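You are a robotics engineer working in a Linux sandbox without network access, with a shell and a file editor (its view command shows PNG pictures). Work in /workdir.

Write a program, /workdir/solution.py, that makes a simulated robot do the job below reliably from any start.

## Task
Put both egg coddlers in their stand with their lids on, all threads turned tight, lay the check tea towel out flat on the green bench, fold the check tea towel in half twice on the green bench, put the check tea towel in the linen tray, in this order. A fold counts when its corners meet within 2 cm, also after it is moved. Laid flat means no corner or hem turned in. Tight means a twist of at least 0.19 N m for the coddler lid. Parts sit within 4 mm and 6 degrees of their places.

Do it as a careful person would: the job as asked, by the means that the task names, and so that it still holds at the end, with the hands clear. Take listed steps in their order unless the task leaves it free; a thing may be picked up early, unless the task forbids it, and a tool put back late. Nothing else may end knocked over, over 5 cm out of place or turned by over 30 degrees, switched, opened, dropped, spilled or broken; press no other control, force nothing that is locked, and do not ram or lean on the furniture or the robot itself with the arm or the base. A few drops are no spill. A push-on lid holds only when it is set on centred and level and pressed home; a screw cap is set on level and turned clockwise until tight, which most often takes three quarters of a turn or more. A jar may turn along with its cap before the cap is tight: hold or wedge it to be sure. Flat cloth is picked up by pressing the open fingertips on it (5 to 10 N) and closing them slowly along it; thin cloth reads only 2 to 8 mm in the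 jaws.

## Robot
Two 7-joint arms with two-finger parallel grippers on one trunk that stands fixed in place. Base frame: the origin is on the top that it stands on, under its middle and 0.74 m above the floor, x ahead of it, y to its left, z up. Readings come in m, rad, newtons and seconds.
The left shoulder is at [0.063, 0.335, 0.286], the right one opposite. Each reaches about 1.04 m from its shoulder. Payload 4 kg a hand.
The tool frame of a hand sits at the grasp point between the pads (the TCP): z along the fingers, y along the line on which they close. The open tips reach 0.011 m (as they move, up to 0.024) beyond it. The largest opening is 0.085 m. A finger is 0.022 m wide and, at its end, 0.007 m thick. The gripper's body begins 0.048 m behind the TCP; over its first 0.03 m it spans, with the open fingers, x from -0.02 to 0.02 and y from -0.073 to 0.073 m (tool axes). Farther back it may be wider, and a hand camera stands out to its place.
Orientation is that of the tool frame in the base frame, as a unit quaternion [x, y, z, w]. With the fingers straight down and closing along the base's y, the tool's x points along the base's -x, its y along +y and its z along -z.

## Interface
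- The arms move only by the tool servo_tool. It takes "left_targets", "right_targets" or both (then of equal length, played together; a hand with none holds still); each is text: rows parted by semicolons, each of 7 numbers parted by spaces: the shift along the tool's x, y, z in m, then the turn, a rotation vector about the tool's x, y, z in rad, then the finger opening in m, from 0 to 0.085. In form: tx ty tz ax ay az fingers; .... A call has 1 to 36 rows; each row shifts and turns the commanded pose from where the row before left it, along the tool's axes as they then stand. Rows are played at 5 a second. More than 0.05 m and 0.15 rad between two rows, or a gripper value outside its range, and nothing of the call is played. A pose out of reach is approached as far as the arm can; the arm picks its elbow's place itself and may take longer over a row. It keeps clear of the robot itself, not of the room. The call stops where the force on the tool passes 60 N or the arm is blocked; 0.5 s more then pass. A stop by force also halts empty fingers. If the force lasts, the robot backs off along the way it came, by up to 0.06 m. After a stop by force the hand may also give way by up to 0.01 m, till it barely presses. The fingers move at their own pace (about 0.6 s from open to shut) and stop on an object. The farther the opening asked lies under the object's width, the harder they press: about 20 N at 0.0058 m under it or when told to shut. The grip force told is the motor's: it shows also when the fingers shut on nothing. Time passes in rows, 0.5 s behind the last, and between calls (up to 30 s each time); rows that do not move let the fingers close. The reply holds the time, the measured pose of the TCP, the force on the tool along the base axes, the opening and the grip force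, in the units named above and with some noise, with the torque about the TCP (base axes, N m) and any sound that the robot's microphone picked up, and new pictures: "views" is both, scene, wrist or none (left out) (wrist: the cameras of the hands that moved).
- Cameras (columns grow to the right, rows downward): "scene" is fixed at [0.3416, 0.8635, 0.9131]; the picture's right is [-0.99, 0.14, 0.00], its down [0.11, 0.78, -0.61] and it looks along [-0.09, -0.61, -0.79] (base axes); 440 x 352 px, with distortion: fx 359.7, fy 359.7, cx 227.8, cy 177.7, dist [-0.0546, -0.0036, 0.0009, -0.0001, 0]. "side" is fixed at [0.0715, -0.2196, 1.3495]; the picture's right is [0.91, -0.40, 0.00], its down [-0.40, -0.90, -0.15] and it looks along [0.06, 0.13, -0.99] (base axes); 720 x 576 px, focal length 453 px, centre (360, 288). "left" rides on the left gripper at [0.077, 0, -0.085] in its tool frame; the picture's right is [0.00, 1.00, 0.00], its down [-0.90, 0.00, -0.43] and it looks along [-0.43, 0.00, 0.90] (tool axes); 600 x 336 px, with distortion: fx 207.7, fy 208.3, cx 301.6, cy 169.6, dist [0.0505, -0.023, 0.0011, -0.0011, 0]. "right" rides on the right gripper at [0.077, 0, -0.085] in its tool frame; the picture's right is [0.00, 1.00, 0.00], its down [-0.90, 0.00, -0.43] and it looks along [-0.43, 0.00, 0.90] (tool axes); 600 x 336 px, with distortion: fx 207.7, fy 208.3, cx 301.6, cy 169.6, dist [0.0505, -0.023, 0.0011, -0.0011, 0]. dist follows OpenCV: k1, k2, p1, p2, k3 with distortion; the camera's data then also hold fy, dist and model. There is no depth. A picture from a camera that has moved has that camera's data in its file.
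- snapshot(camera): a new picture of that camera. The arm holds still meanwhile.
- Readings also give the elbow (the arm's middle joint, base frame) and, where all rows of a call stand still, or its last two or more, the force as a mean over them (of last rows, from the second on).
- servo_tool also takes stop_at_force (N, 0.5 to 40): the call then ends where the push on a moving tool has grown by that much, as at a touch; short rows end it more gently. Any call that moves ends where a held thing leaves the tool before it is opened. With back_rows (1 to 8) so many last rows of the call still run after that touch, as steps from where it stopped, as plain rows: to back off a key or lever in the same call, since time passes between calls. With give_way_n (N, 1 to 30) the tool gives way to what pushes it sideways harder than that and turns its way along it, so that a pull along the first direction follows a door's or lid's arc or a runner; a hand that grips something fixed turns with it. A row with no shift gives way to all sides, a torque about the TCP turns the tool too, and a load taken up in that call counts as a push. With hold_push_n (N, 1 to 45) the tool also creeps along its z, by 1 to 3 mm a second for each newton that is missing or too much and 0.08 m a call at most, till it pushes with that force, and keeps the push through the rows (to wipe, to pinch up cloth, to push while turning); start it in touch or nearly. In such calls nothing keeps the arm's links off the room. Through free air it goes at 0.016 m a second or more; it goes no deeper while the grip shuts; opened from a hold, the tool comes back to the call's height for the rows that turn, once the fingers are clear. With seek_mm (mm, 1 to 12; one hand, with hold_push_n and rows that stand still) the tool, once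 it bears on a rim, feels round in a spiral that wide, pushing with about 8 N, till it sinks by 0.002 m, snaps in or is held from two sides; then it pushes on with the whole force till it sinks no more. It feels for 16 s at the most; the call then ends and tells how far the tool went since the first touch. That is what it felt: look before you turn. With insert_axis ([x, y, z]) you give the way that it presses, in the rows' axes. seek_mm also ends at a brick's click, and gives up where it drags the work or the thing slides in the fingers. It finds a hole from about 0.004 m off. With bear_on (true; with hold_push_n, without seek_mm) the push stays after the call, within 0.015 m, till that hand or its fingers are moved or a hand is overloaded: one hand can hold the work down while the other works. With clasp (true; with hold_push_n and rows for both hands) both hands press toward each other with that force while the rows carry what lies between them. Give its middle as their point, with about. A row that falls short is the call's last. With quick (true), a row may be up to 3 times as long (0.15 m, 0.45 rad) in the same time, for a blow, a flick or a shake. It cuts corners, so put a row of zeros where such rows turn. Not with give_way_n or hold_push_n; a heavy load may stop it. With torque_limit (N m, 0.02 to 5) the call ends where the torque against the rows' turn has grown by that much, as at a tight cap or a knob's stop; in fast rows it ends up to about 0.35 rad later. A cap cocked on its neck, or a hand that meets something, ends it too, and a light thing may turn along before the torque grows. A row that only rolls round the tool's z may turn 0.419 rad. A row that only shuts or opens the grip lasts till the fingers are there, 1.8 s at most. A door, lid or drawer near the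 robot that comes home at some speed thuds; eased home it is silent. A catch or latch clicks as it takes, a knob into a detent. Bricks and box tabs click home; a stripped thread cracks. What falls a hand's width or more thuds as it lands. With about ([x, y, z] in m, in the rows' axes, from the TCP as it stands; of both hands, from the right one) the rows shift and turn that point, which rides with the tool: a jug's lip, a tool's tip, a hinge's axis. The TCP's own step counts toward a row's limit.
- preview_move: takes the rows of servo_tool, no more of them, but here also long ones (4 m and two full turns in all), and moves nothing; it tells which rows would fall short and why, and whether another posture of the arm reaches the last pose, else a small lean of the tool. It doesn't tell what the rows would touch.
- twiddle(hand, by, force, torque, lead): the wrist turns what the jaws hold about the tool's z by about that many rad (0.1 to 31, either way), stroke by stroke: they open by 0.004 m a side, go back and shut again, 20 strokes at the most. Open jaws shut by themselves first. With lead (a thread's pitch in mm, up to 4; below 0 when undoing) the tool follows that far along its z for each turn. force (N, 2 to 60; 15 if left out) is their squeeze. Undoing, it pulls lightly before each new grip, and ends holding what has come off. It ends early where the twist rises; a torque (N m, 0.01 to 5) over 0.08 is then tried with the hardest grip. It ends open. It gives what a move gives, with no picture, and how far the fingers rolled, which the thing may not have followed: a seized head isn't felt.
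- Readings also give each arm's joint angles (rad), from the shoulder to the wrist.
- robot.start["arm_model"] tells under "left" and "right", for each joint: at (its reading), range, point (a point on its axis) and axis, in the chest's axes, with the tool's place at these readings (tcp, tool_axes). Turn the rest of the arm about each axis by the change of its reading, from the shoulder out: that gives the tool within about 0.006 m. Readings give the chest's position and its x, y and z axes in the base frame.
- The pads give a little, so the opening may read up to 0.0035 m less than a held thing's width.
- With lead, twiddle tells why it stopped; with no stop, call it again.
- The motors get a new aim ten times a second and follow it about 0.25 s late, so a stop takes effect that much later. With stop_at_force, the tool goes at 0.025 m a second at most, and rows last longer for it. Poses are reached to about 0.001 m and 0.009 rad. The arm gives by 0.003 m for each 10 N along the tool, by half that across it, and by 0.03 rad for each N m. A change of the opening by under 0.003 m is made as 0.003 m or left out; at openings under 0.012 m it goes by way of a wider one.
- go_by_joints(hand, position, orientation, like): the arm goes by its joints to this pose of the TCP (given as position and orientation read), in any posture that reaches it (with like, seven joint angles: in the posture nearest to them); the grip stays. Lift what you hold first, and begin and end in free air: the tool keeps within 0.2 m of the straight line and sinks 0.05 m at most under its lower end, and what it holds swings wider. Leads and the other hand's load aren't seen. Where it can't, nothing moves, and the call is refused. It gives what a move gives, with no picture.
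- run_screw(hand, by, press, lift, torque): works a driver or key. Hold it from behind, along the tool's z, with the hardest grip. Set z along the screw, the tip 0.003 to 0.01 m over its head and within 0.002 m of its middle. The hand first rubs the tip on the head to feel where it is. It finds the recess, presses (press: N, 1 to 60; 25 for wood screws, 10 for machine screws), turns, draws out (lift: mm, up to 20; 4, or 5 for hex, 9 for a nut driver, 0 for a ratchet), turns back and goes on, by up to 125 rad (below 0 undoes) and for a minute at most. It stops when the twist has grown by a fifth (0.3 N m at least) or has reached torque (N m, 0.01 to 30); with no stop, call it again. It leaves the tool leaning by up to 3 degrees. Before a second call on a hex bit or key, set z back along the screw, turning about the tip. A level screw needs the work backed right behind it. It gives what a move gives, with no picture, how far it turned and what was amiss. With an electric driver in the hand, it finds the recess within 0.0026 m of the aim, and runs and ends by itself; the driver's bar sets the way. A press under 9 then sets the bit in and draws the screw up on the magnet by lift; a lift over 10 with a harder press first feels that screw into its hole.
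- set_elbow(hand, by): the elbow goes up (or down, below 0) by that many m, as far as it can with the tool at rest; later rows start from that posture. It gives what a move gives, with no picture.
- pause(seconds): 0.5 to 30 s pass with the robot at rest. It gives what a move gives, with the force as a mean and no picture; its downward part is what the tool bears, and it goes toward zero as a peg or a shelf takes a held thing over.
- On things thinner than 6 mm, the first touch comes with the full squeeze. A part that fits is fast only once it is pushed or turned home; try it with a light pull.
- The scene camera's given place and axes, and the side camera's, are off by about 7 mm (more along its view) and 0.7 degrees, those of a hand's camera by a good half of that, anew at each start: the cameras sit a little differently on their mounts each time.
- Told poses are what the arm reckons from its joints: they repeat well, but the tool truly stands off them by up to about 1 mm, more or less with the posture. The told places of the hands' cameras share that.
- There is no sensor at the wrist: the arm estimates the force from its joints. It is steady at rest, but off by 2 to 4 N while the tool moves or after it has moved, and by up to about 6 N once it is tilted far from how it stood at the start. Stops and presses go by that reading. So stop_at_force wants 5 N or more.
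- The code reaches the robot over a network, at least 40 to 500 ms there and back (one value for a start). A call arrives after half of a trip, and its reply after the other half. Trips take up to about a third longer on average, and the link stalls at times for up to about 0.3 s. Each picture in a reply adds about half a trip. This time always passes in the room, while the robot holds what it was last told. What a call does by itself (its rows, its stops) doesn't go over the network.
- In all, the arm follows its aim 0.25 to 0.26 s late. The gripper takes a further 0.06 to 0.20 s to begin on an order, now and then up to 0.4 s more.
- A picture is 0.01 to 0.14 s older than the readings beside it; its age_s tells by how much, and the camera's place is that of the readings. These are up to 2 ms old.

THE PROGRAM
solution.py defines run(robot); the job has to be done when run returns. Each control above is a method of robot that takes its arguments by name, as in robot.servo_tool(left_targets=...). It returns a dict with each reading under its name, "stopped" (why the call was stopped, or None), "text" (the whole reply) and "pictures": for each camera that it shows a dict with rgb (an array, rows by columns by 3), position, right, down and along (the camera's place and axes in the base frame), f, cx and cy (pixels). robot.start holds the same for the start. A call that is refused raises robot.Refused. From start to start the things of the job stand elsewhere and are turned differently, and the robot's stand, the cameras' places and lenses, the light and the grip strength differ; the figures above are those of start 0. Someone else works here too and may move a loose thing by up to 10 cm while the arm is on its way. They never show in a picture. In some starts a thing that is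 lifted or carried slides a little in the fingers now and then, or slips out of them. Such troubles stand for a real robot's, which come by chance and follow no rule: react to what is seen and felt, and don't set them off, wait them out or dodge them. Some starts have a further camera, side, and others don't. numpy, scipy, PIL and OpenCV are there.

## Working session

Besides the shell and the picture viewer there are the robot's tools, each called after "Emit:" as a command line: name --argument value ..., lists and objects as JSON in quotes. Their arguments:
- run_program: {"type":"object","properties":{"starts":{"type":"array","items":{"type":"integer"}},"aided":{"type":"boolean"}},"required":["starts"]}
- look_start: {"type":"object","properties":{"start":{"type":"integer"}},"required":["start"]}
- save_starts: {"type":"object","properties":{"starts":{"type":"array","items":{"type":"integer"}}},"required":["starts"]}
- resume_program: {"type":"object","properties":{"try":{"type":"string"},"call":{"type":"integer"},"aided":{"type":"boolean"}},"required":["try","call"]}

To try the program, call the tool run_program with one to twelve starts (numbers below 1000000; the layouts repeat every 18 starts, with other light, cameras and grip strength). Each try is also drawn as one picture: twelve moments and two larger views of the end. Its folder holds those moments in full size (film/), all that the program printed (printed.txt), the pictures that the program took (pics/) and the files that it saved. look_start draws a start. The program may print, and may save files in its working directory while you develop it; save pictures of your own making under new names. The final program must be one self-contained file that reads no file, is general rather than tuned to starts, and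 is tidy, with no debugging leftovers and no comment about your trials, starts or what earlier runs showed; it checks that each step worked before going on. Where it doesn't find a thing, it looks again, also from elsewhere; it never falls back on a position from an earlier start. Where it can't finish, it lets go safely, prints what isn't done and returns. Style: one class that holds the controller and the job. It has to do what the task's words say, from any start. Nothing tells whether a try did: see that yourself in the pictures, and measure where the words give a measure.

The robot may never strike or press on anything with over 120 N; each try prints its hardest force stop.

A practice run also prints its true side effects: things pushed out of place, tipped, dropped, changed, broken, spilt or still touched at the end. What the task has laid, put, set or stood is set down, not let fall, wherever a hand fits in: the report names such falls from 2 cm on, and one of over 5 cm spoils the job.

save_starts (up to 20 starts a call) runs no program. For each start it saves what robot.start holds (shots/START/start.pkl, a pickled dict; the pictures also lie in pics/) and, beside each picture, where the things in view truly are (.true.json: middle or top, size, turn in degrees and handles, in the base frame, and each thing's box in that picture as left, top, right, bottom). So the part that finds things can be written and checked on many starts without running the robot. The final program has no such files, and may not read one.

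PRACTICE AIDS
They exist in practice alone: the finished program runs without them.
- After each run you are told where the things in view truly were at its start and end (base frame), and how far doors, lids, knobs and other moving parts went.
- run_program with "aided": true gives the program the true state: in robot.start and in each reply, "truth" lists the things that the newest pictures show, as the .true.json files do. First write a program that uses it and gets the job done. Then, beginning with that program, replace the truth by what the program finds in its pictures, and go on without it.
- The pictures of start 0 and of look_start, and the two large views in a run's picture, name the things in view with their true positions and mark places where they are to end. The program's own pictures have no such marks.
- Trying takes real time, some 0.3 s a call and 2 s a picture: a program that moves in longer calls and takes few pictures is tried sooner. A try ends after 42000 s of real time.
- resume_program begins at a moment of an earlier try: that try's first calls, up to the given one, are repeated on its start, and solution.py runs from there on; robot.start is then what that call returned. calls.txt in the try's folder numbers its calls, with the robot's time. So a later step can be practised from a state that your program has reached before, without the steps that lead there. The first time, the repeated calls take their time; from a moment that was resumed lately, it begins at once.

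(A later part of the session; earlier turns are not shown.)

View /workdir/view/a.png

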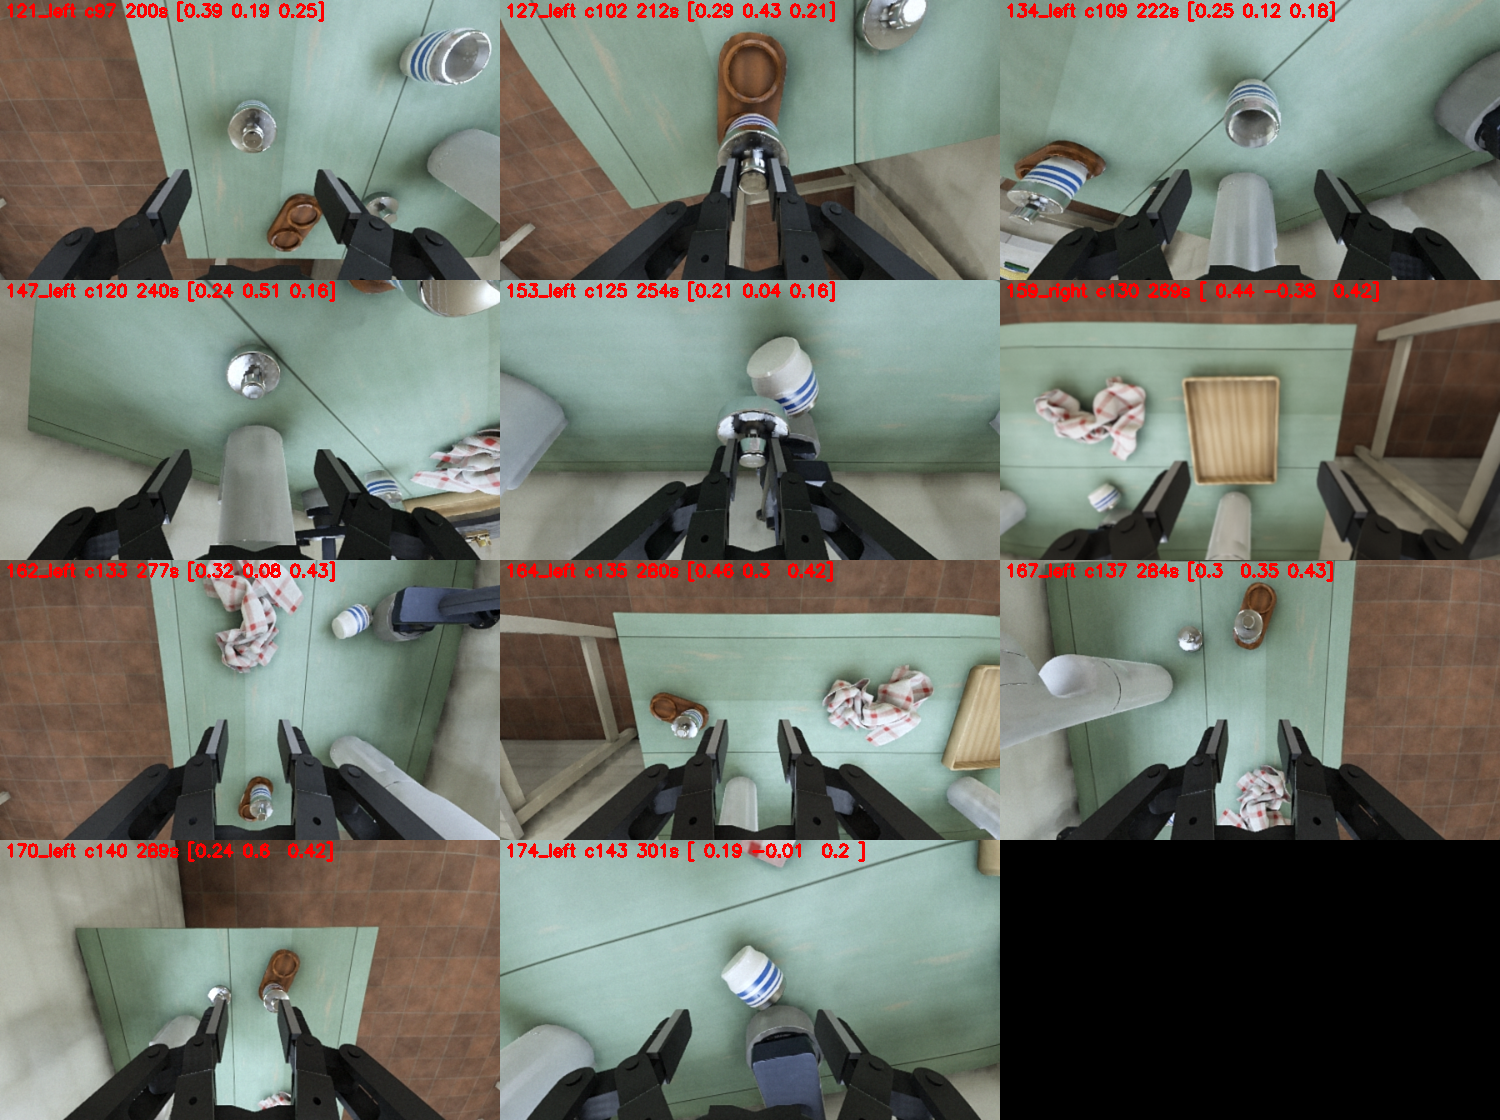

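```bash
cd /workdir; wc -l src/*.py; cat src/30_coddlers.py
```

```text
   168 src/00_head.py
   274 src/10_motion.py
   331 src/20_camera.py
   276 src/30_coddlers.py
   118 src/40_seeing.py
   282 src/45_cloth.py
   424 src/50_towel.py
    22 src/90_run.py
  1895 total
    # ------------------------------------------------------------------ the coddlers

    @staticmethod
    def cylinders(thing):
        """Upright cylinders that cover a thing."""
        at, kind = thing["at"], thing["kind"]
        if kind == "stand":
            return [(*(at + side * WELL * heading(thing["yaw"])), 0.038, 0.02) for side in (-1, 0, 1)]
        if kind == "tray":
            along, across = heading(thing["yaw"]), heading(thing["yaw"] + np.pi / 2)
            return [(*(at + a * along + b * across), 0.05, 0.03)
                    for a in np.linspace(-0.095, 0.095, 5) for b in np.linspace(-0.065, 0.065, 4)]
        z = thing["z"]
        return [(*at, radius, z + top) for radius, top in BULK[kind]]

    @staticmethod
    def grips(kind, at, z, tilt):
        """Poses all round in which the pads meet a jar's belly or a lid's knob."""
        yaw = np.linspace(-np.pi, np.pi, 24, endpoint=False)
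        width, tips = GRIPS[kind]
        pad = tip_reach(width) - 0.009
        height = z + tips + 0.009 * np.cos(tilt) + 0.011 * abs(np.sin(tilt))
        poses = stance(at, height, yaw, tilt)
        poses[:, :3] -= pad * tool_axes(poses)[..., 2]
        return poses

    def plan_carry(self, thing, to, z, onto=()):
        """The route to a grip on a thing that also lets the hand set it down at to, on height z."""
        kind, skip = thing["kind"], (thing, *onto)
        for tilt in (0, -0.3, 0.35, -0.45, 0.5, -0.6, 0.65, 0.8):
            takes, puts = self.grips(kind, thing["at"], thing["z"], tilt), self.grips(kind, to, z, tilt)
            there = self.routes("left", self.pose("left"), takes, 0.17)
            room = self.slack("left", there, GRIPS[kind][0] + 0.028, (thing,))
            room -= 0.002 * abs(there[:, -1, 3] - there[:, 0, 3]) * (room > 0.02)
            for best in np.argsort(-room)[:4]:
                if room[best] > 0.004:
                    angles = self.follow("left", there[best:best + 1])[0][0, -1]
                    onward = self.routes("left", there[best, -1], puts, 0.17)
                    if self.slack("left", onward, GRIPS[kind][0] + 0.012, skip, angles).max() > 0.004:
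                        return there[best]
        return None

    def take(self, thing, plan):
        """Grip a thing after a look at it from close above. plan() gives the route to the grip."""
        width = GRIPS[thing["kind"]][0]
        path, expected = self.planned("left", plan), thing["at"]
        if path is None:
            raise RuntimeError(f"no grip on the {thing['kind']} is in reach")
        grip = path[-1].copy()
        self.go("left", np.vstack([path[:-5], raised(grip, 0.07)]), grip=OPEN)
        self.locate(thing, self.look("left"))
        grip[:2] += thing["at"] - expected
        self.go("left", raised(grip, 0.035), grip=width + 0.026)
        if self.move("left", grip, step=0.015, stop_at_force=14):
            raise RuntimeError(f"the hand met something beside the {thing['kind']}")
        self.shut_on(thing)
        self.taken = thing, grip, self.gap("left")

    def holds(self, thing):
        return abs(self.gap("left") - GRIPS[thing["kind"]][0]) < 0.004

    def shut_on(self, thing):
        for _ in range(3):
            self.fingers("left", 0)
            if self.holds(thing):
                return
            self.note("gap off")
        raise RuntimeError(f"the grip on the {thing['kind']} failed")

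    def bear(self, way, **options):
        """Move with a thing in the hand, which has to stay there."""
        stopped = self.move("left", way, **options)
        if not self.holds(self.taken[0]):
            raise RuntimeError(f"the {self.taken[0]['kind']} slipped out of the fingers")
        return stopped

    def low_route(self, puts, onto, short, extra):
        """A path to one of these poses on which the held thing keeps just clear of what is under it."""
        thing, here = self.taken[0], self.pose("left")
        stops = puts - stance(short * heading(puts[:, 3]))
        arcs = self.routes("left", here, stops, 0)[:, 2:-5]
        bulge = np.sin(np.linspace(0, np.pi, arcs.shape[1]))[:, None] * (arcs[..., :2] - self.base["left"])
        arcs = np.vstack([arcs + size * stance(bulge) for size in (0, -0.2, 0.2, 0.4)])
        ends = np.tile(puts, (4, 1))
        ends[:, 3] = arcs[:, -1, 3]
        paths = np.concatenate([arcs, blend(arcs[:, -1], ends, 3)], 1)
        ground = np.array([c for one in self.things if one is not thing for c in self.cylinders(one)]
                          + [(*place, 0.01, 0.06) for place in self.cloth[::5]])
        middles = paths[..., :2] + 0.017 * tool_axes(paths)[..., :2, 2]
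        under = np.where(norm(middles[..., None, :] - ground[:, :2]) < ground[:, 2] + 0.04, ground[:, 3] + 0.013, 0.008)
        ramps = norm(middles[:, None] - middles[:, :, None])
        foot = (under.max(-1)[:, None] - np.maximum(ramps - 0.015, 0)).max(-1) + extra
        paths[..., 2] = foot + self.grips(thing["kind"], (0, 0), 0, here[4])[0, 2]
        paths = np.concatenate([paths, blend(paths[:, -1], ends, 3)], 1)
        room = self.slack("left", paths, GRIPS[thing["kind"]][0] + 0.014, (thing, onto))
        room = np.minimum(room, self.inside_bench(paths).min(1))
        effort = foot.mean(1) + 0.002 * abs(paths[:, -1, 3] - paths[:, 0, 3])
        best = np.argmax(np.where(room > 0, np.minimum(room, 0.02) - effort, -1))
        return paths[best] if room[best] > 0 else None

    def carry(self, place, z, onto=None):
        """Bring the held thing above place(), on top of onto. Returns the pose that sets it down."""
        thing, expected = self.taken[0], place()
        puts = self.grips(thing["kind"], expected, z, self.pose("left")[4])
        options = ((short, extra) for extra in (0, 0.03, 0.07) for short in ((0.06, 0) if onto else (0,)))
        path = next((path for path in (self.low_route(puts, onto, *option) for option in options)
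                     if path is not None), None)
        if path is None:
            raise RuntimeError(f"there is no way to carry the {thing['kind']}")
        self.bear(path[:-6], step=0.02)
        shift = np.zeros(6)
        if onto:
            here = self.pose("left")
            level = self.grips(thing["kind"], (0, 0), 0, here[4])[0, 2]
            self.locate(onto, self.look("left"), dict(thing, at=here[:2], z=here[2] - level))
            shift[:2] = place() - expected
        self.bear(path[-6:-3] + shift, step=0.02)
        return path[-1] + shift

    def set_down(self, pose, onto):
        """Lower the held thing till it stands at this pose, feeling round where it meets a rim. False if it won't.

        A knob that has slid down in the fingers reads narrower, and the hand then stops that much higher.
        """
        along, across = heading(pose[3]), heading(pose[3] + np.pi / 2)
        clear = 0.018
        for ahead, aside in FEEL:
            there = pose + stance(ahead * along + aside * across)
            self.bear([at_height(self.pose("left"), pose[2] + clear), raised(there, clear)], step=0.02)
            self.bear(raised(there, -0.012), step=0.004, stop_at_force=6)
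            if onto and self.pose("left")[2] - pose[2] > 0.002:
                self.note("rim %.4f" % (self.pose("left")[2] - pose[2]))
                self.roll("left", [0] * 5, 0, hold_push_n=9)
            high, narrowed = self.pose("left")[2] - pose[2], self.taken[2] - self.gap("left")
            self.note("set down %.4f narrowed %.4f" % (high, narrowed))
            if high < 0.0025 + (0.004 + 3 * narrowed) * (narrowed > 0.0004) or not onto:
                return high > -0.009
            clear = max(clear, high + 0.012)
        return False

    def place(self, thing, where, z, onto=None):
        """Take a thing and set it down at where(), on height z. If it won't go, put it back and grip it afresh."""
        for _ in range(3):
            self.take(thing, lambda: self.plan_carry(thing, where(), z, (onto,) * (thing["kind"] == "lid")))
            if self.set_down(self.carry(where, z, onto), onto):
                thing.update(at=where(), z=z)
                self.let_go()
                return
            if self.put_back() > 0.02:
                break
        raise RuntimeError(f"the {thing['kind']} does not go into its place")

    def let_go(self):
        self.fingers("left", min(self.gap("left") + 0.014, OPEN))
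        self.taken = None
        self.move("left", raised(self.pose("left"), 0.06))

    def screwing_room(self, thing, at):
        """Room for the upright hand to turn either way on a coddler at this place."""
        middle = self.grips("coddler", at, 0, 0)[0]
        middle[3] = bearing(at - self.base["left"])
        sweeps = blend(middle, middle + stance((0, 0), 0, (SWEEP / 2, -SWEEP / 2)), 12)
        return self.slack("left", sweeps, 0.05, (thing,), self.elbow_up("left", middle)).min()

    def work_place(self, jar):
        """Where a lid can be screwed on this jar: where it stands, or else the nearest free place."""
        places = np.vstack([jar["at"], grid(0.0, 0.6, -0.1, 0.8, 0.02).reshape(-1, 2)])
        others = np.array([c for thing in self.things if thing is not jar for c in self.cylinders(thing)])
        free = np.min([(norm(places[:, None] - others[:, :2]) - others[:, 2]).min(1), self.inside_bench(places),
                       norm(places[:, None] - self.cloth).min(1), norm(places - self.base["left"]) - 0.23], axis=0)
        free[0] += 0.03
        fit = (free > 0.07) & (norm(places - self.base["left"]) < 0.55)
        for place in sorted(places[fit], key=lambda place: norm(place - jar["at"]))[:20]:
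            if self.screwing_room(jar, place) > 0.005:
                return place
        raise RuntimeError("there is no free place to screw a lid on")

    def make_room_to_screw(self, jar):
        place = self.work_place(jar)
        if norm(place - jar["at"]) > 0:
            self.place(jar, lambda: place, 0.0)

    def put_lid_on(self, jar, lid):
        """Set a lid on the jar's collar. The two count as one coddler from then on."""
        self.place(lid, lambda: jar["at"], LID_RESTS, jar)
        self.things = [thing for thing in self.things if thing is not lid]
        jar["kind"] = "coddler"

    def screw_stroke(self, coddler, sweep, push):
        """Turn the lid under a push that keeps the jar from turning. Returns the hand's last height.

        The knob is gripped crosswise first, which centres it.
        """
        def plan():
            pose = self.grips("coddler", coddler["at"], 0.005, 0)[0]
            pose[3] = bearing(coddler["at"] - self.base["left"]) + sweep / 2 - np.pi / 2
            return self.pick_route("left", pose[None], 0.15, 0.05, (coddler,))

        self.take(coddler, plan)
        self.taken = None
        self.fingers("left", 0.05)
        self.roll("left", [-np.pi / 10] * 5, 0.05)
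        self.shut_on(coddler)
        self.roll("left", [0] * 5, 0, hold_push_n=push)
        stopped = self.roll("left", [0.3] * round(sweep / 0.3), 0, hold_push_n=push)
        self.note("turned")
        height = self.pose("left")[2]
        self.roll("left", [0] * 4, 0, hold_push_n=4)
        coddler["at"] = self.pose("left")[:2]
        self.let_go()
        return np.nan if stopped else height

    def screw_lid(self, coddler):
        """Turn the lid till it is down on its seat and a further stroke takes it no deeper."""
        self.screw_stroke(coddler, SWEEP, 20)
        heights = [1.0]
        for sweep in [SWEEP] + [SWEEP / 2] * 6:
            heights.append(self.screw_stroke(coddler, sweep, 43))
            if heights[-1] < SEATED and np.nanmin(heights[:-1]) - heights[-1] < 0.0004:
                return
        raise RuntimeError("a lid does not go tight")

    def put_in_stand(self, coddler):
        stand = self.find("stand")[0]
        free = [index for index, well in enumerate(self.wells())
                if all(norm(one["at"] - well) > 0.02 for one in self.find("coddler"))]
        index = min(free, key=lambda index: norm(self.wells()[index] - self.base["left"]))
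        self.place(coddler, lambda: self.wells()[index], WELL_FLOOR, stand)
        self.settled = (self.settled or [stand]) + [coddler]

    def coddler_step(self):
        """Do the next thing that the coddlers need. Returns False if there is nothing left to do."""
        loose = [one for one in self.find("coddler") if not any(one is done for done in self.settled)]
        if loose:
            self.make_room_to_screw(loose[0])
            self.screw_lid(loose[0])
            self.put_in_stand(loose[0])
        elif self.find("jar"):
            jar = max(self.find("jar"), key=lambda thing: norm(thing["at"] - self.base["left"]))
            self.make_room_to_screw(jar)
            self.put_lid_on(jar, min(self.find("lid"), key=lambda thing: norm(thing["at"] - jar["at"])))
        else:
            return False
        return True

    def put_back(self):
        """After a mishap: set what is in the hand back where it came from, and get clear.

        A lid that has caught the thread brings its jar along. Returns how much higher than before it stands.
        """
        higher = 0.0
        if self.taken and self.holds(self.taken[0]):
            here, (thing, grip, _) = self.pose("left"), self.taken
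            if norm(here[:2] - grip[:2]) > 0.01:
                path = self.low_route(grip[None], None, 0, 0.01 + LID_RESTS * (thing["kind"] == "lid"))
                self.move("left", self.routes("left", here, grip, 0.2)[:-5] if path is None else path[:-3], step=0.02)
            self.move("left", at_height(self.pose("left"), grip[2] - 0.012), step=0.004, stop_at_force=6)
            higher = self.pose("left")[2] - grip[2]
        self.taken = None
        self.fingers("left", min(self.gap("left") + 0.014, OPEN))
        here = self.pose("left")
        self.move("left", at_height(here, max(here[2], 0.17)))
        return higher

    def do_coddlers(self):
        for _ in range(10):
            try:
                self.survey()
                while self.coddler_step():
                    pass
                return
            except TROUBLES as trouble:
                print(f"Trying again: {trouble}.")
                self.put_back()
        raise RuntimeError("the coddlers keep going wrong")
```

```bash
cd /workdir; cat src/20_camera.py; cat dev/p1.py
```

```text
    # ------------------------------------------------------------------ cameras

    def look(self, hand):
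        """A new picture from this hand's camera."""
        picture = dict(self.call("snapshot", camera=hand)["pictures"][hand])
        picture.update(hand=hand, gaps={side: self.gap(side) for side in HANDS},
                       angles={side: np.array([self.now[side + "_joint angles"]]) for side in HANDS})
        return self.develop(picture)

    def develop(self, picture):
        """Add to a picture where the robot does not hide the view, and its colours against the bench's."""
        rgb = picture["rgb"].astype(np.float32)
        height, width = rgb.shape[:2]
        origin, rays = self.rays(picture, grid(1.5, height, 1.5, width, 4)[..., ::-1])
        balls = [self.arm_balls(side, picture["angles"][side], picture["gaps"][side])[0] for side in HANDS]
        for x, y, radius, top in MAST + tuple((*self.base[side], 0.05, 0.3) for side in HANDS):
            balls.append([(x, y, z, radius + 0.006) for z in np.arange(0.02, min(top, 0.6), radius * 0.8)])
        balls = np.vstack(balls)
        offsets = balls[:, :3] - origin
        reach = norm(offsets) ** 2 - (balls[:, 3] + 0.003) ** 2
        hidden = (rays @ offsets[reach > 0.001].T > np.sqrt(reach[reach > 0.001])).any(-1)
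        hidden = np.uint8(cv2.resize(np.float32(hidden), (width, height)) > 0.2)
        dark = np.uint8(cv2.blur(rgb.max(-1), (3, 3)) < 0.45 * np.percentile(rgb[..., 1], 75))
        hidden = cv2.dilate(hidden | dark & cv2.dilate(hidden, np.ones((41, 41))), np.ones((5, 5))) > 0
        level = np.log(cv2.GaussianBlur(rgb, (0, 0), 0.6) + 8)
        tint = level[..., ::2] - level[..., 1:2]
        clear = tint[~hidden][::5]
        green = np.median(clear[clear @ (0.6, 0.4) < np.percentile(clear @ (0.6, 0.4), 12)], axis=0)
        for _ in range(3):
            green = np.median(clear[norm(clear - green) < 0.09], axis=0)
        tint -= green
        picture["glare"] = np.clip((np.median(rgb[~hidden & (norm(tint) < 0.09), 1]) - 225) / 30, 0, 0.5)
        pale, warm = tint @ np.float32([0.6, 0.8]), tint @ np.float32([0.8, -0.6])
        picture.update(seen=np.float32(~hidden), light=level[..., 1], pale=pale, warm=warm,
                       grey=np.clip(pale / 0.2, 0, 1) * np.clip((0.4 - warm) / 0.2, 0, 1),
                       brown=np.clip(warm / 0.7, 0, 1), tan=np.clip((warm - 0.5 * pale) / 0.3, 0, 1))
        return picture

    def camera(self, picture):
        """The camera's place and axes, with the error of its mount taken out."""
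        axes = np.array([picture["right"], picture["down"], picture["along"]]).T
        mount = self.mount[picture["hand"]]
        return picture["position"] + axes @ mount[:3], axes @ Rotation.from_rotvec(mount[3:]).as_matrix()

    def project(self, picture, points):
        """Pixels of points in the base frame; far outside the picture for what it cannot show."""
        origin, axes = self.camera(picture)
        local = (points - origin) @ axes
        x, y = np.moveaxis(local[..., :2] / np.maximum(local[..., 2:], 1e-3), -1, 0)
        k1, k2, p1, p2, k3 = picture.get("dist", [0] * 5)
        r2 = np.minimum(x * x + y * y, 2.8)
        bulge = 1 + r2 * (k1 + r2 * (k2 + r2 * k3))
        u = picture["cx"] + picture["f"] * (x * bulge + 2 * p1 * x * y + p2 * (r2 + 2 * x * x))
        v = picture["cy"] + picture.get("fy", picture["f"]) * (y * bulge + p1 * (r2 + 2 * y * y) + 2 * p2 * x * y)
        return np.clip(np.stack([u, v], -1), -FAR, FAR).astype(np.float32)

    def rays(self, picture, pixels):
        """The camera's place, and the unit directions in which these pixels look."""
        lens = np.array([[picture["f"], 0, picture["cx"]], [0, picture.get("fy", picture["f"]), picture["cy"]],
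                         [0, 0, 1]])
        flat = cv2.undistortPoints(np.float64(pixels).reshape(-1, 1, 2), lens, np.float64(picture.get("dist", [0] * 5)))
        origin, axes = self.camera(picture)
        rays = np.c_[flat[:, 0], np.ones(len(flat))] @ axes.T
        return origin, (rays / norm(rays)[:, None]).reshape(pixels.shape[:-1] + (3,))

    def from_above(self, picture, places, z, *layers):
        """Whether each of a grid of places at height z is in view, and the named layers there."""
        pixels = self.project(picture, np.dstack([places, np.full(places.shape[:2], z)]))
        return [sample(picture["seen"], pixels) > 0.99] + [sample(picture[layer], pixels) for layer in layers]

    def calibrate(self, pictures):
        """Find the error of a hand camera's mount from marks that several pictures show. False if they are few."""
        hand, cell, half, play = pictures[0]["hand"], 0.0015, 9, 12
        places = grid(0.1, 0.56, -0.4, 0.6, cell)
        views = [self.from_above(picture, places, 0.012, "light", "warm", "pale") for picture in pictures]
        whole = [cv2.erode(np.uint8(view[0]), np.ones((2 * half + 7,) * 2)) for view in views]
        views = [np.dstack(view[1:]) for view in views]
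        on_bench, tracks = self.inside_bench(places) > 0.02, []
        for first, view in enumerate(views):
            matt = cv2.dilate(np.uint8((view[..., 1] > 0.12) & (view[..., 2] > 0.17) & on_bench), np.ones((9, 9)))
            marks = cv2.goodFeaturesToTrack(view[..., 0].copy(), 60, 0.02, 7, mask=whole[first] & matt, blockSize=5)
            for column, row in np.int32([] if marks is None else marks[:, 0]):
                patch = view[row - half:row + half + 1, column - half:column + half + 1]
                track = np.full((len(views), 2), np.nan)
                for index, other in enumerate(views):
                    reach = half + play
                    if min(row, column) < reach or not whole[index][row, column]:
                        continue
                    window = other[row - reach:row + reach + 1, column - reach:column + reach + 1]
                    match = cv2.matchTemplate(window, patch, cv2.TM_CCOEFF_NORMED)
                    spot, score = summit(match)
                    if score > 0.8:
                        place = np.r_[places[row, column] + (spot - play) * cell, 0.012]
                        track[index] = self.project(pictures[index], place)
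                if np.isfinite(track[:, 0]).sum() > 1:
                    tracks.append(track)
        if len(tracks) < 20:
            return False
        found = np.isfinite(tracks)[..., :1]
        tracks = np.where(found, tracks, 100.0)
        spread = np.repeat([0.003, 0.005], 3)

        def misfit(mount):
            self.mount[hand] = mount * spread
            origins, rays = zip(*(self.rays(picture, tracks[:, index]) for index, picture in enumerate(pictures)))
            origins, rays = np.array(origins), np.stack(rays, 1)
            across = (np.eye(3) - rays[..., None] * rays[..., None, :]) * found[..., None]
            points = np.linalg.solve(across.sum(1), (across @ origins[..., None]).sum(1))[:, None, :, 0]
            misses = (across @ (points - origins)[..., None])[..., 0] / norm(points - origins)[..., None]
            misses = misses[found[..., 0]].ravel() / 0.002
            return np.r_[np.sign(misses) * np.sqrt(np.log1p(misses ** 2)), 2 * mount]

        self.mount[hand] = optimize.least_squares(misfit, np.zeros(6)).x * spread
        return True

    @staticmethod
    def points(thing):
        return Rotation.from_rotvec([0, 0, thing["yaw"]]).apply(SHAPES[thing["kind"]]) + [*thing["at"], thing["z"]]

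    def contrast(self, picture, thing, state, offset):
        """How sharply the picture changes from thing to bench at each seen point of its outline."""
        pixels = self.project(picture, self.points(dict(thing, at=state[:2], yaw=state[2])))
        if abs(pixels).max() == FAR:
            return np.zeros(0)
        hull = cv2.convexHull(pixels)[:, 0]
        hull = np.vstack([hull, hull[:1]])
        along = np.r_[0, np.cumsum(norm(np.diff(hull, axis=0)))]
        rim = np.stack([np.interp(np.arange(72) / 72 * along[-1], along, line) for line in hull.T], -1)
        out = (np.roll(rim, -1, 0) - np.roll(rim, 1, 0))[:, ::-1] * [1, -1]
        sides = np.float32(rim + np.array([-offset, offset])[:, None, None] * out / (norm(out)[:, None] + 1e-9))
        inside, outside = sample(picture[LOOKS[thing["kind"]][0]], sides)
        return (inside - outside)[sample(picture["seen"], sides).min(0) > 0.99]

    def fit(self, thing, pictures):
        """Move a thing's outline to where it fits the pictures best. Returns how well it does, up to 1."""
        free = 3 if thing["kind"] in ("stand", "tray") else 2
        state = np.r_[thing["at"], thing["yaw"]]
        scale = np.array([1, 1, 12])[:free]

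        def edges(values, offset):
            return np.concatenate([self.contrast(picture, thing, np.r_[values, state[free:]], offset)
                                   for picture in pictures])

        if thing["kind"] == "tray":
            shifts = np.pad(grid(-0.03, 0.031, -0.03, 0.031, 0.006).reshape(-1, 2), ((0, 0), (0, 1)))
            state = max(state + shifts, key=lambda values: np.sum(edges(values, 4)))
        for offset, step in ((4, 0.006), (1.6, 0.002)):
            simplex = state[:free] + np.vstack([np.zeros(free), step * np.diag(scale)])
            state[:free] = optimize.minimize(lambda values: -np.sum(edges(values, offset)), state[:free],
                                             method="Nelder-Mead",
                                             options=dict(initial_simplex=simplex, xatol=1e-4, fatol=1)).x
        thing.update(at=state[:2].copy(), yaw=state[2])
        found = edges(state[:free], 2.5)
        return found.sum() / max(len(found), 50)

    # ------------------------------------------------------------------ finding things

    def mosaic(self, pictures, places, z, layer):
        """The mean of a layer over the pictures that show each place, and how many do."""
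        seen, values = np.array([self.from_above(picture, places, z, layer) for picture in pictures]).swapaxes(0, 1)
        return (seen * values).sum(0) / np.maximum(seen.sum(0), 1), seen.sum(0)

    def measure_bench(self, pictures):
        places = grid(0.26, 0.7, -0.8, 0.9, CELL)
        pale, count = self.mosaic(pictures, places, 0, "pale")
        bare = (np.hypot(pale, self.mosaic(pictures, places, 0, "warm")[0]) < 0.11) & (count > 0)
        bare = ndimage.binary_opening(bare, np.ones((9, 9)))
        front, ys = places[bare.sum(1) > 60, 0, 0].max() - 0.007, places[0, bare.any(0), 1]
        self.bench = {"back": front - BENCH_DEPTH, "front": front, "right": ys.min() + 0.008, "left": ys.max() - 0.008}

    def inside_bench(self, places):
        """How far these places lie inside the bench's edges."""
        x, y = places[..., 0], places[..., 1]
        return np.min([x - self.bench["back"], self.bench["front"] - x,
                       y - self.bench["right"], self.bench["left"] - y], axis=0)

    def search(self, kind, pictures, most):
        """Up to this many things of a kind that the pictures may show, each with its score."""
        places = grid(-0.3, 0.7, -0.8, 0.9, CELL)
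        layer, z = LOOKS[kind]
        evidence, count = self.mosaic(pictures, places, z, layer)
        known = np.float32((self.inside_bench(places) > 0.005) & (count > 0))
        evidence = np.float32(evidence * known)
        yaws = np.arange(0, np.pi, np.pi / 24) if kind in ("stand", "tray") else [0.0]
        half = int(norm(SHAPES[kind][:, :2]).max() / CELL) + 6
        responses = []
        for yaw in yaws:
            inside = np.zeros((2 * half + 1,) * 2, np.uint8)
            outline = self.points(dict(kind=kind, at=(0, 0), z=0, yaw=yaw))[:, 1::-1] / CELL + half
            cv2.fillConvexPoly(inside, cv2.convexHull(np.int32(outline.round())), 1)
            ring = cv2.dilate(inside, np.ones((9, 9))) - cv2.dilate(inside, np.ones((3, 3)))
            if kind == "tray":      # only its wall shows for sure
                inside -= cv2.erode(inside, np.ones((9, 9)))
            within, around = (cv2.filter2D(evidence, -1, part / part.sum())
                              / np.maximum(cv2.filter2D(known, -1, part / part.sum()), least)
                              for part, least in ((inside, 0.65), (ring, 0.4)))
            responses.append(within - around)
        response, best_yaw = np.max(responses, axis=0), np.argmax(responses, axis=0)
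        found = []
        while len(found) < most and response.max() > 0.12:
            index = np.unravel_index(np.argmax(response), response.shape)
            response[norm(places - places[index]) < 0.04] = 0
            thing = dict(kind=kind, at=places[index], z=0.0, yaw=yaws[best_yaw[index]])
            if kind in ("jar", "coddler") and any(norm(thing["at"] - well) < 0.02 for well in self.wells()):
                thing["z"] = WELL_FLOOR
            self.fit(thing, pictures)
            thing["score"] = self.likeness(thing, pictures)
            found.append(thing)
        return found

    def likeness(self, thing, pictures):
        """High where the outline shows nearly all round. A dark middle is a jar's mouth, and no lid."""
        state = np.r_[thing["at"], thing["yaw"]]
        edges = np.concatenate([self.contrast(picture, thing, state, 2.5) for picture in pictures])
        if len(edges) < 20:
            return 0.0
        score = (edges.mean() + np.percentile(edges, 25)) / 2 * min(1, len(edges) / 72)
        if thing["kind"] in ("lid", "coddler"):
            top = body((0.012, BULK[thing["kind"]][0][1]), (0.055, 0)).reshape(2, -1, 3) + [*thing["at"], thing["z"]]
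            shades = []
            for picture in pictures:
                pixels = self.project(picture, top)
                if sample(picture["seen"], pixels).mean() > 0.85:
                    shades.append(np.diff(np.median(sample(picture["light"], pixels), axis=1))[0])
            score -= 0.5 * max(0, np.mean(shades or [0]) - 0.3)
        return score

    def cloth_map(self, pictures, places):
        """Where the towel lies: the largest pale patch with red marks on it."""
        pale, warm = (self.mosaic(pictures, places, 0.008, layer)[0] for layer in ("pale", "warm"))
        patches = ndimage.binary_opening((pale > 0.08) & (warm < pale + 0.12) & (self.inside_bench(places) > 0.005),
                                         iterations=round(0.012 / (places[1, 0, 0] - places[0, 0, 0])))
        return ndimage.binary_fill_holes(largest(patches, (pale > 0.15) & (warm > 0.08)))

    def sort_out(self, pictures):
        """Tell from the pictures where the stand, the tray, the towel and the coddlers' parts are."""
        places = grid(-0.3, 0.7, -0.8, 0.9, CELL)
        cloth = self.cloth_map(pictures, places)
        self.cloth = places[::2, ::2][cloth[::2, ::2]]
        self.things = self.settled + [thing for kind in ("tray", "stand")[:1 if self.settled else 2]
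                                      for thing in self.search(kind, pictures, 1) if thing["score"] > 0.15]
        guesses = [thing for kind in ("jar", "lid", "coddler") for thing in self.search(kind, pictures, 7)]
        small = []
        for thing in sorted(guesses, key=lambda thing: -thing["score"]):
            if thing["score"] > 0.18 and all(norm(thing["at"] - one["at"]) > 0.045 for one in small + self.settled[1:]):
                small.append(thing)
        self.things += [thing for thing in small if thing["kind"] != "lid"][:2 - len(self.find("coddler"))]
        self.things += [thing for thing in small if thing["kind"] == "lid"][:len(self.find("jar"))]

    def find(self, kind):
        return [thing for thing in self.things if thing["kind"] == kind]

    def wells(self):
        return [stand["at"] + side * WELL * heading(stand["yaw"]) for stand in self.find("stand") for side in (-1, 1)]

    def all_found(self):
        closed = len(self.find("coddler"))
        return ([len(self.find(kind)) for kind in ("stand", "tray", "jar", "lid")] == [1, 1, 2 - closed, 2 - closed]
                and len(self.cloth) > 0)

    def view_from(self, hand, poses):
        """Pictures from those of the poses that the hand can get to."""
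        pictures = []
        for pose in poses:
            if self.travel(hand, np.r_[pose, 0], needed=False):
                pictures.append(self.look(hand))
        return pictures

    def get_ready(self):
        """Bring both arms into their working posture, and calibrate their cameras on the towel."""
        self.overview = []
        for hand in reversed(HANDS):
            self.unwind(hand, self.rest(hand))
            self.overview.append(self.look(hand))
        self.measure_bench(self.overview)
        places = grid(-0.3, 0.7, -0.8, 0.9, CELL)
        cloth = self.cloth_map(self.overview, places)
        middle = places[cloth].mean(0) if cloth.any() else np.array([0.3, 0.0])
        for hand, first in zip(reversed(HANDS), self.overview):
            outward = bearing(middle - self.base[hand])
            pictures = [first]
            for height in (0.2, 0.25):
                for turn, tilt, aside in ((-1.5, 0.45, 0.03), (0, -0.1, -0.02), (1.5, 0.45, 0.03), (0, 0.7, 0.12)):
                    if self.travel(hand, self.viewpoints(middle, height, outward + turn, tilt, aside), needed=False):
                        pictures.append(self.look(hand))
                if self.calibrate(pictures):
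                    break
            if hand == "right":
                self.park(hand)

    @staticmethod
    def viewpoints(place, height, yaw, tilt, short):
        """Poses of about this yaw, best first, whose TCP stays this far short of being above the place."""
        yaws = yaw + np.array([0, 0.3, -0.3, 0.6, -0.6])
        return stance(place - short * heading(yaws), height, yaws, tilt)

    def survey(self):
        """Find everything on the bench, from more and more sides till nothing is missing."""
        self.park("right")
        pictures = [self.look("right")]
        for poses in SURVEY:
            pictures += self.view_from("left", poses)
            self.measure_bench(pictures + self.overview)
            self.sort_out(pictures)
            if self.all_found():
                return
        raise RuntimeError("some of the things cannot be found")

    def hide(self, picture, things):
        """Count the parts of a picture that show the floor, or these things, as unseen."""
        height, width = picture["seen"].shape
        origin, rays = self.rays(picture, grid(1.5, height, 1.5, width, 4)[..., ::-1])
        inside = self.inside_bench(origin + origin[2] * rays / np.maximum(-rays[..., 2:], 0.01))
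        picture["seen"] *= cv2.resize(inside, (width, height)) > -0.006
        hidden = np.zeros((height, width), np.uint8)
        for thing in things:
            hull = cv2.convexHull(self.project(picture, self.points(thing)))
            if abs(hull).max() < FAR:
                cv2.fillConvexPoly(hidden, np.int32(hull), 1)
        picture["seen"] *= 1 - cv2.dilate(hidden, np.ones((7, 7)))

    def locate(self, thing, picture, held=None):
        """Sharpen a thing's place from a close picture. It has to be where it was thought to be."""
        self.hide(picture, [other for other in self.things + [held] if other and other["kind"] in BULK
                            and norm(other["at"] - thing["at"]) > 0.02 and not (self.taken and other is self.taken[0])])
        seen = dict(thing)
        if self.fit(seen, [picture]) < 0.15 or norm(seen["at"] - thing["at"]) > 0.015:
            self.settled = [] if thing["kind"] == "stand" else self.settled
            raise RuntimeError(f"the {thing['kind']} is not where it was")
        thing.update(seen)

"""p1.py RUN START t0 t1: sheet of the program's pictures between two times"""
import sys,glob,cv2,json,numpy as np
d='/workdir/runs/%s_start%s'%tuple(sys.argv[1:3]); T=[(int(l.split()[0]),float(l.split()[1])) for l in open(d+'/calls.txt') if 'snapshot' in l]
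P=[p for p in sorted(glob.glob(d+'/pics/*.png')) if not p.split('/')[-1].startswith('000')]
tiles=[]
for (c,t),p in zip(T,P):
    if float(sys.argv[3])<=t<=float(sys.argv[4]):
        im=cv2.resize(cv2.imread(p),(500,280)); j=json.load(open(p[:-4]+'.json')); cv2.putText(im,'%s c%d %.0fs %s'%(p.split('/')[-1][:-4],c,t,np.round(j['position'],2)),(5,16),0,.55,(0,0,255),2); tiles.append(im)
print(len(T),len(P),len(tiles))
while len(tiles)%3: tiles.append(0*tiles[0])
cv2.imwrite('/workdir/view/a.png',np.vstack([np.hstack(tiles[i:i+3]) for i in range(0,len(tiles),3)]))
```

```bash
cd /workdir; cat runs/045_start1047/printed.txt; head -c 1500 runs/045_start1047/calls.txt; python3 dev/p1.py 045 1047 60 330
```

```text
Trying again: the grip on the lid failed.
1 7.6 s go_by_joints
2 7.9 s snapshot
3 16.6 s go_by_joints
4 16.8 s snapshot
5 20.6 s servo_tool
6 20.9 s snapshot
7 24.4 s servo_tool
8 24.7 s snapshot
9 28.1 s servo_tool
10 28.4 s snapshot
11 31.7 s set_elbow
12 34.0 s servo_tool
13 34.2 s snapshot
14 39.1 s servo_tool
15 43.9 s servo_tool
16 44.2 s snapshot
17 47.6 s servo_tool
18 47.9 s snapshot
19 50.5 s servo_tool
20 50.8 s snapshot
21 53.7 s servo_tool
22 55.2 s go_by_joints
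23 58.5 s servo_tool
24 58.7 s snapshot
25 60.7 s snapshot
26 63.1 s servo_tool
27 63.4 s snapshot
28 66.9 s servo_tool
29 67.2 s snapshot
30 70.7 s servo_tool
31 71.0 s snapshot
32 74.1 s servo_tool
33 74.4 s snapshot
34 83.0 s servo_tool
35 83.3 s snapshot
36 84.5 s servo_tool
37 86.7 s servo_tool
38 88.1 s servo_tool
39 89.0 s servo_tool
40 90.0 s servo_tool
41 91.2 s servo_tool
42 92.9 s servo_tool
43 93.2 s snapshot
44 99.2 s servo_tool
45 99.5 s snapshot
46 103.7 s servo_tool
47 103.9 s snapshot
48 107.3 s servo_tool
49 107.6 s snapshot
50 111.4 s go_by_joints
51 113.7 s servo_tool
52 113.9 s snapshot
53 121.4 s go_by_joints
54 124.7 s servo_tool
55 124.9 s snapshot
56 126.8 s servo_tool
57 129.0 s servo_tool
58 130.9 s servo_tool
59 134.8 s servo_tool
60 135.1 s snapshot
61 136.9 s servo_tool
62 137.9 s servo_tool
63 140.2 s servo_tool
64 141.4 s servo_tool
65 142.6 s servo_tool
66 144.1 s servo_tool
67 144.3 s snapshot
68 146.0 s servo_tool
69 148.2 s servo_tool
70 149.6 s servo_tool
71 150.9 s servo_tool
72 152.8 s servo_tool
73 154.2 s 116 116 22
```

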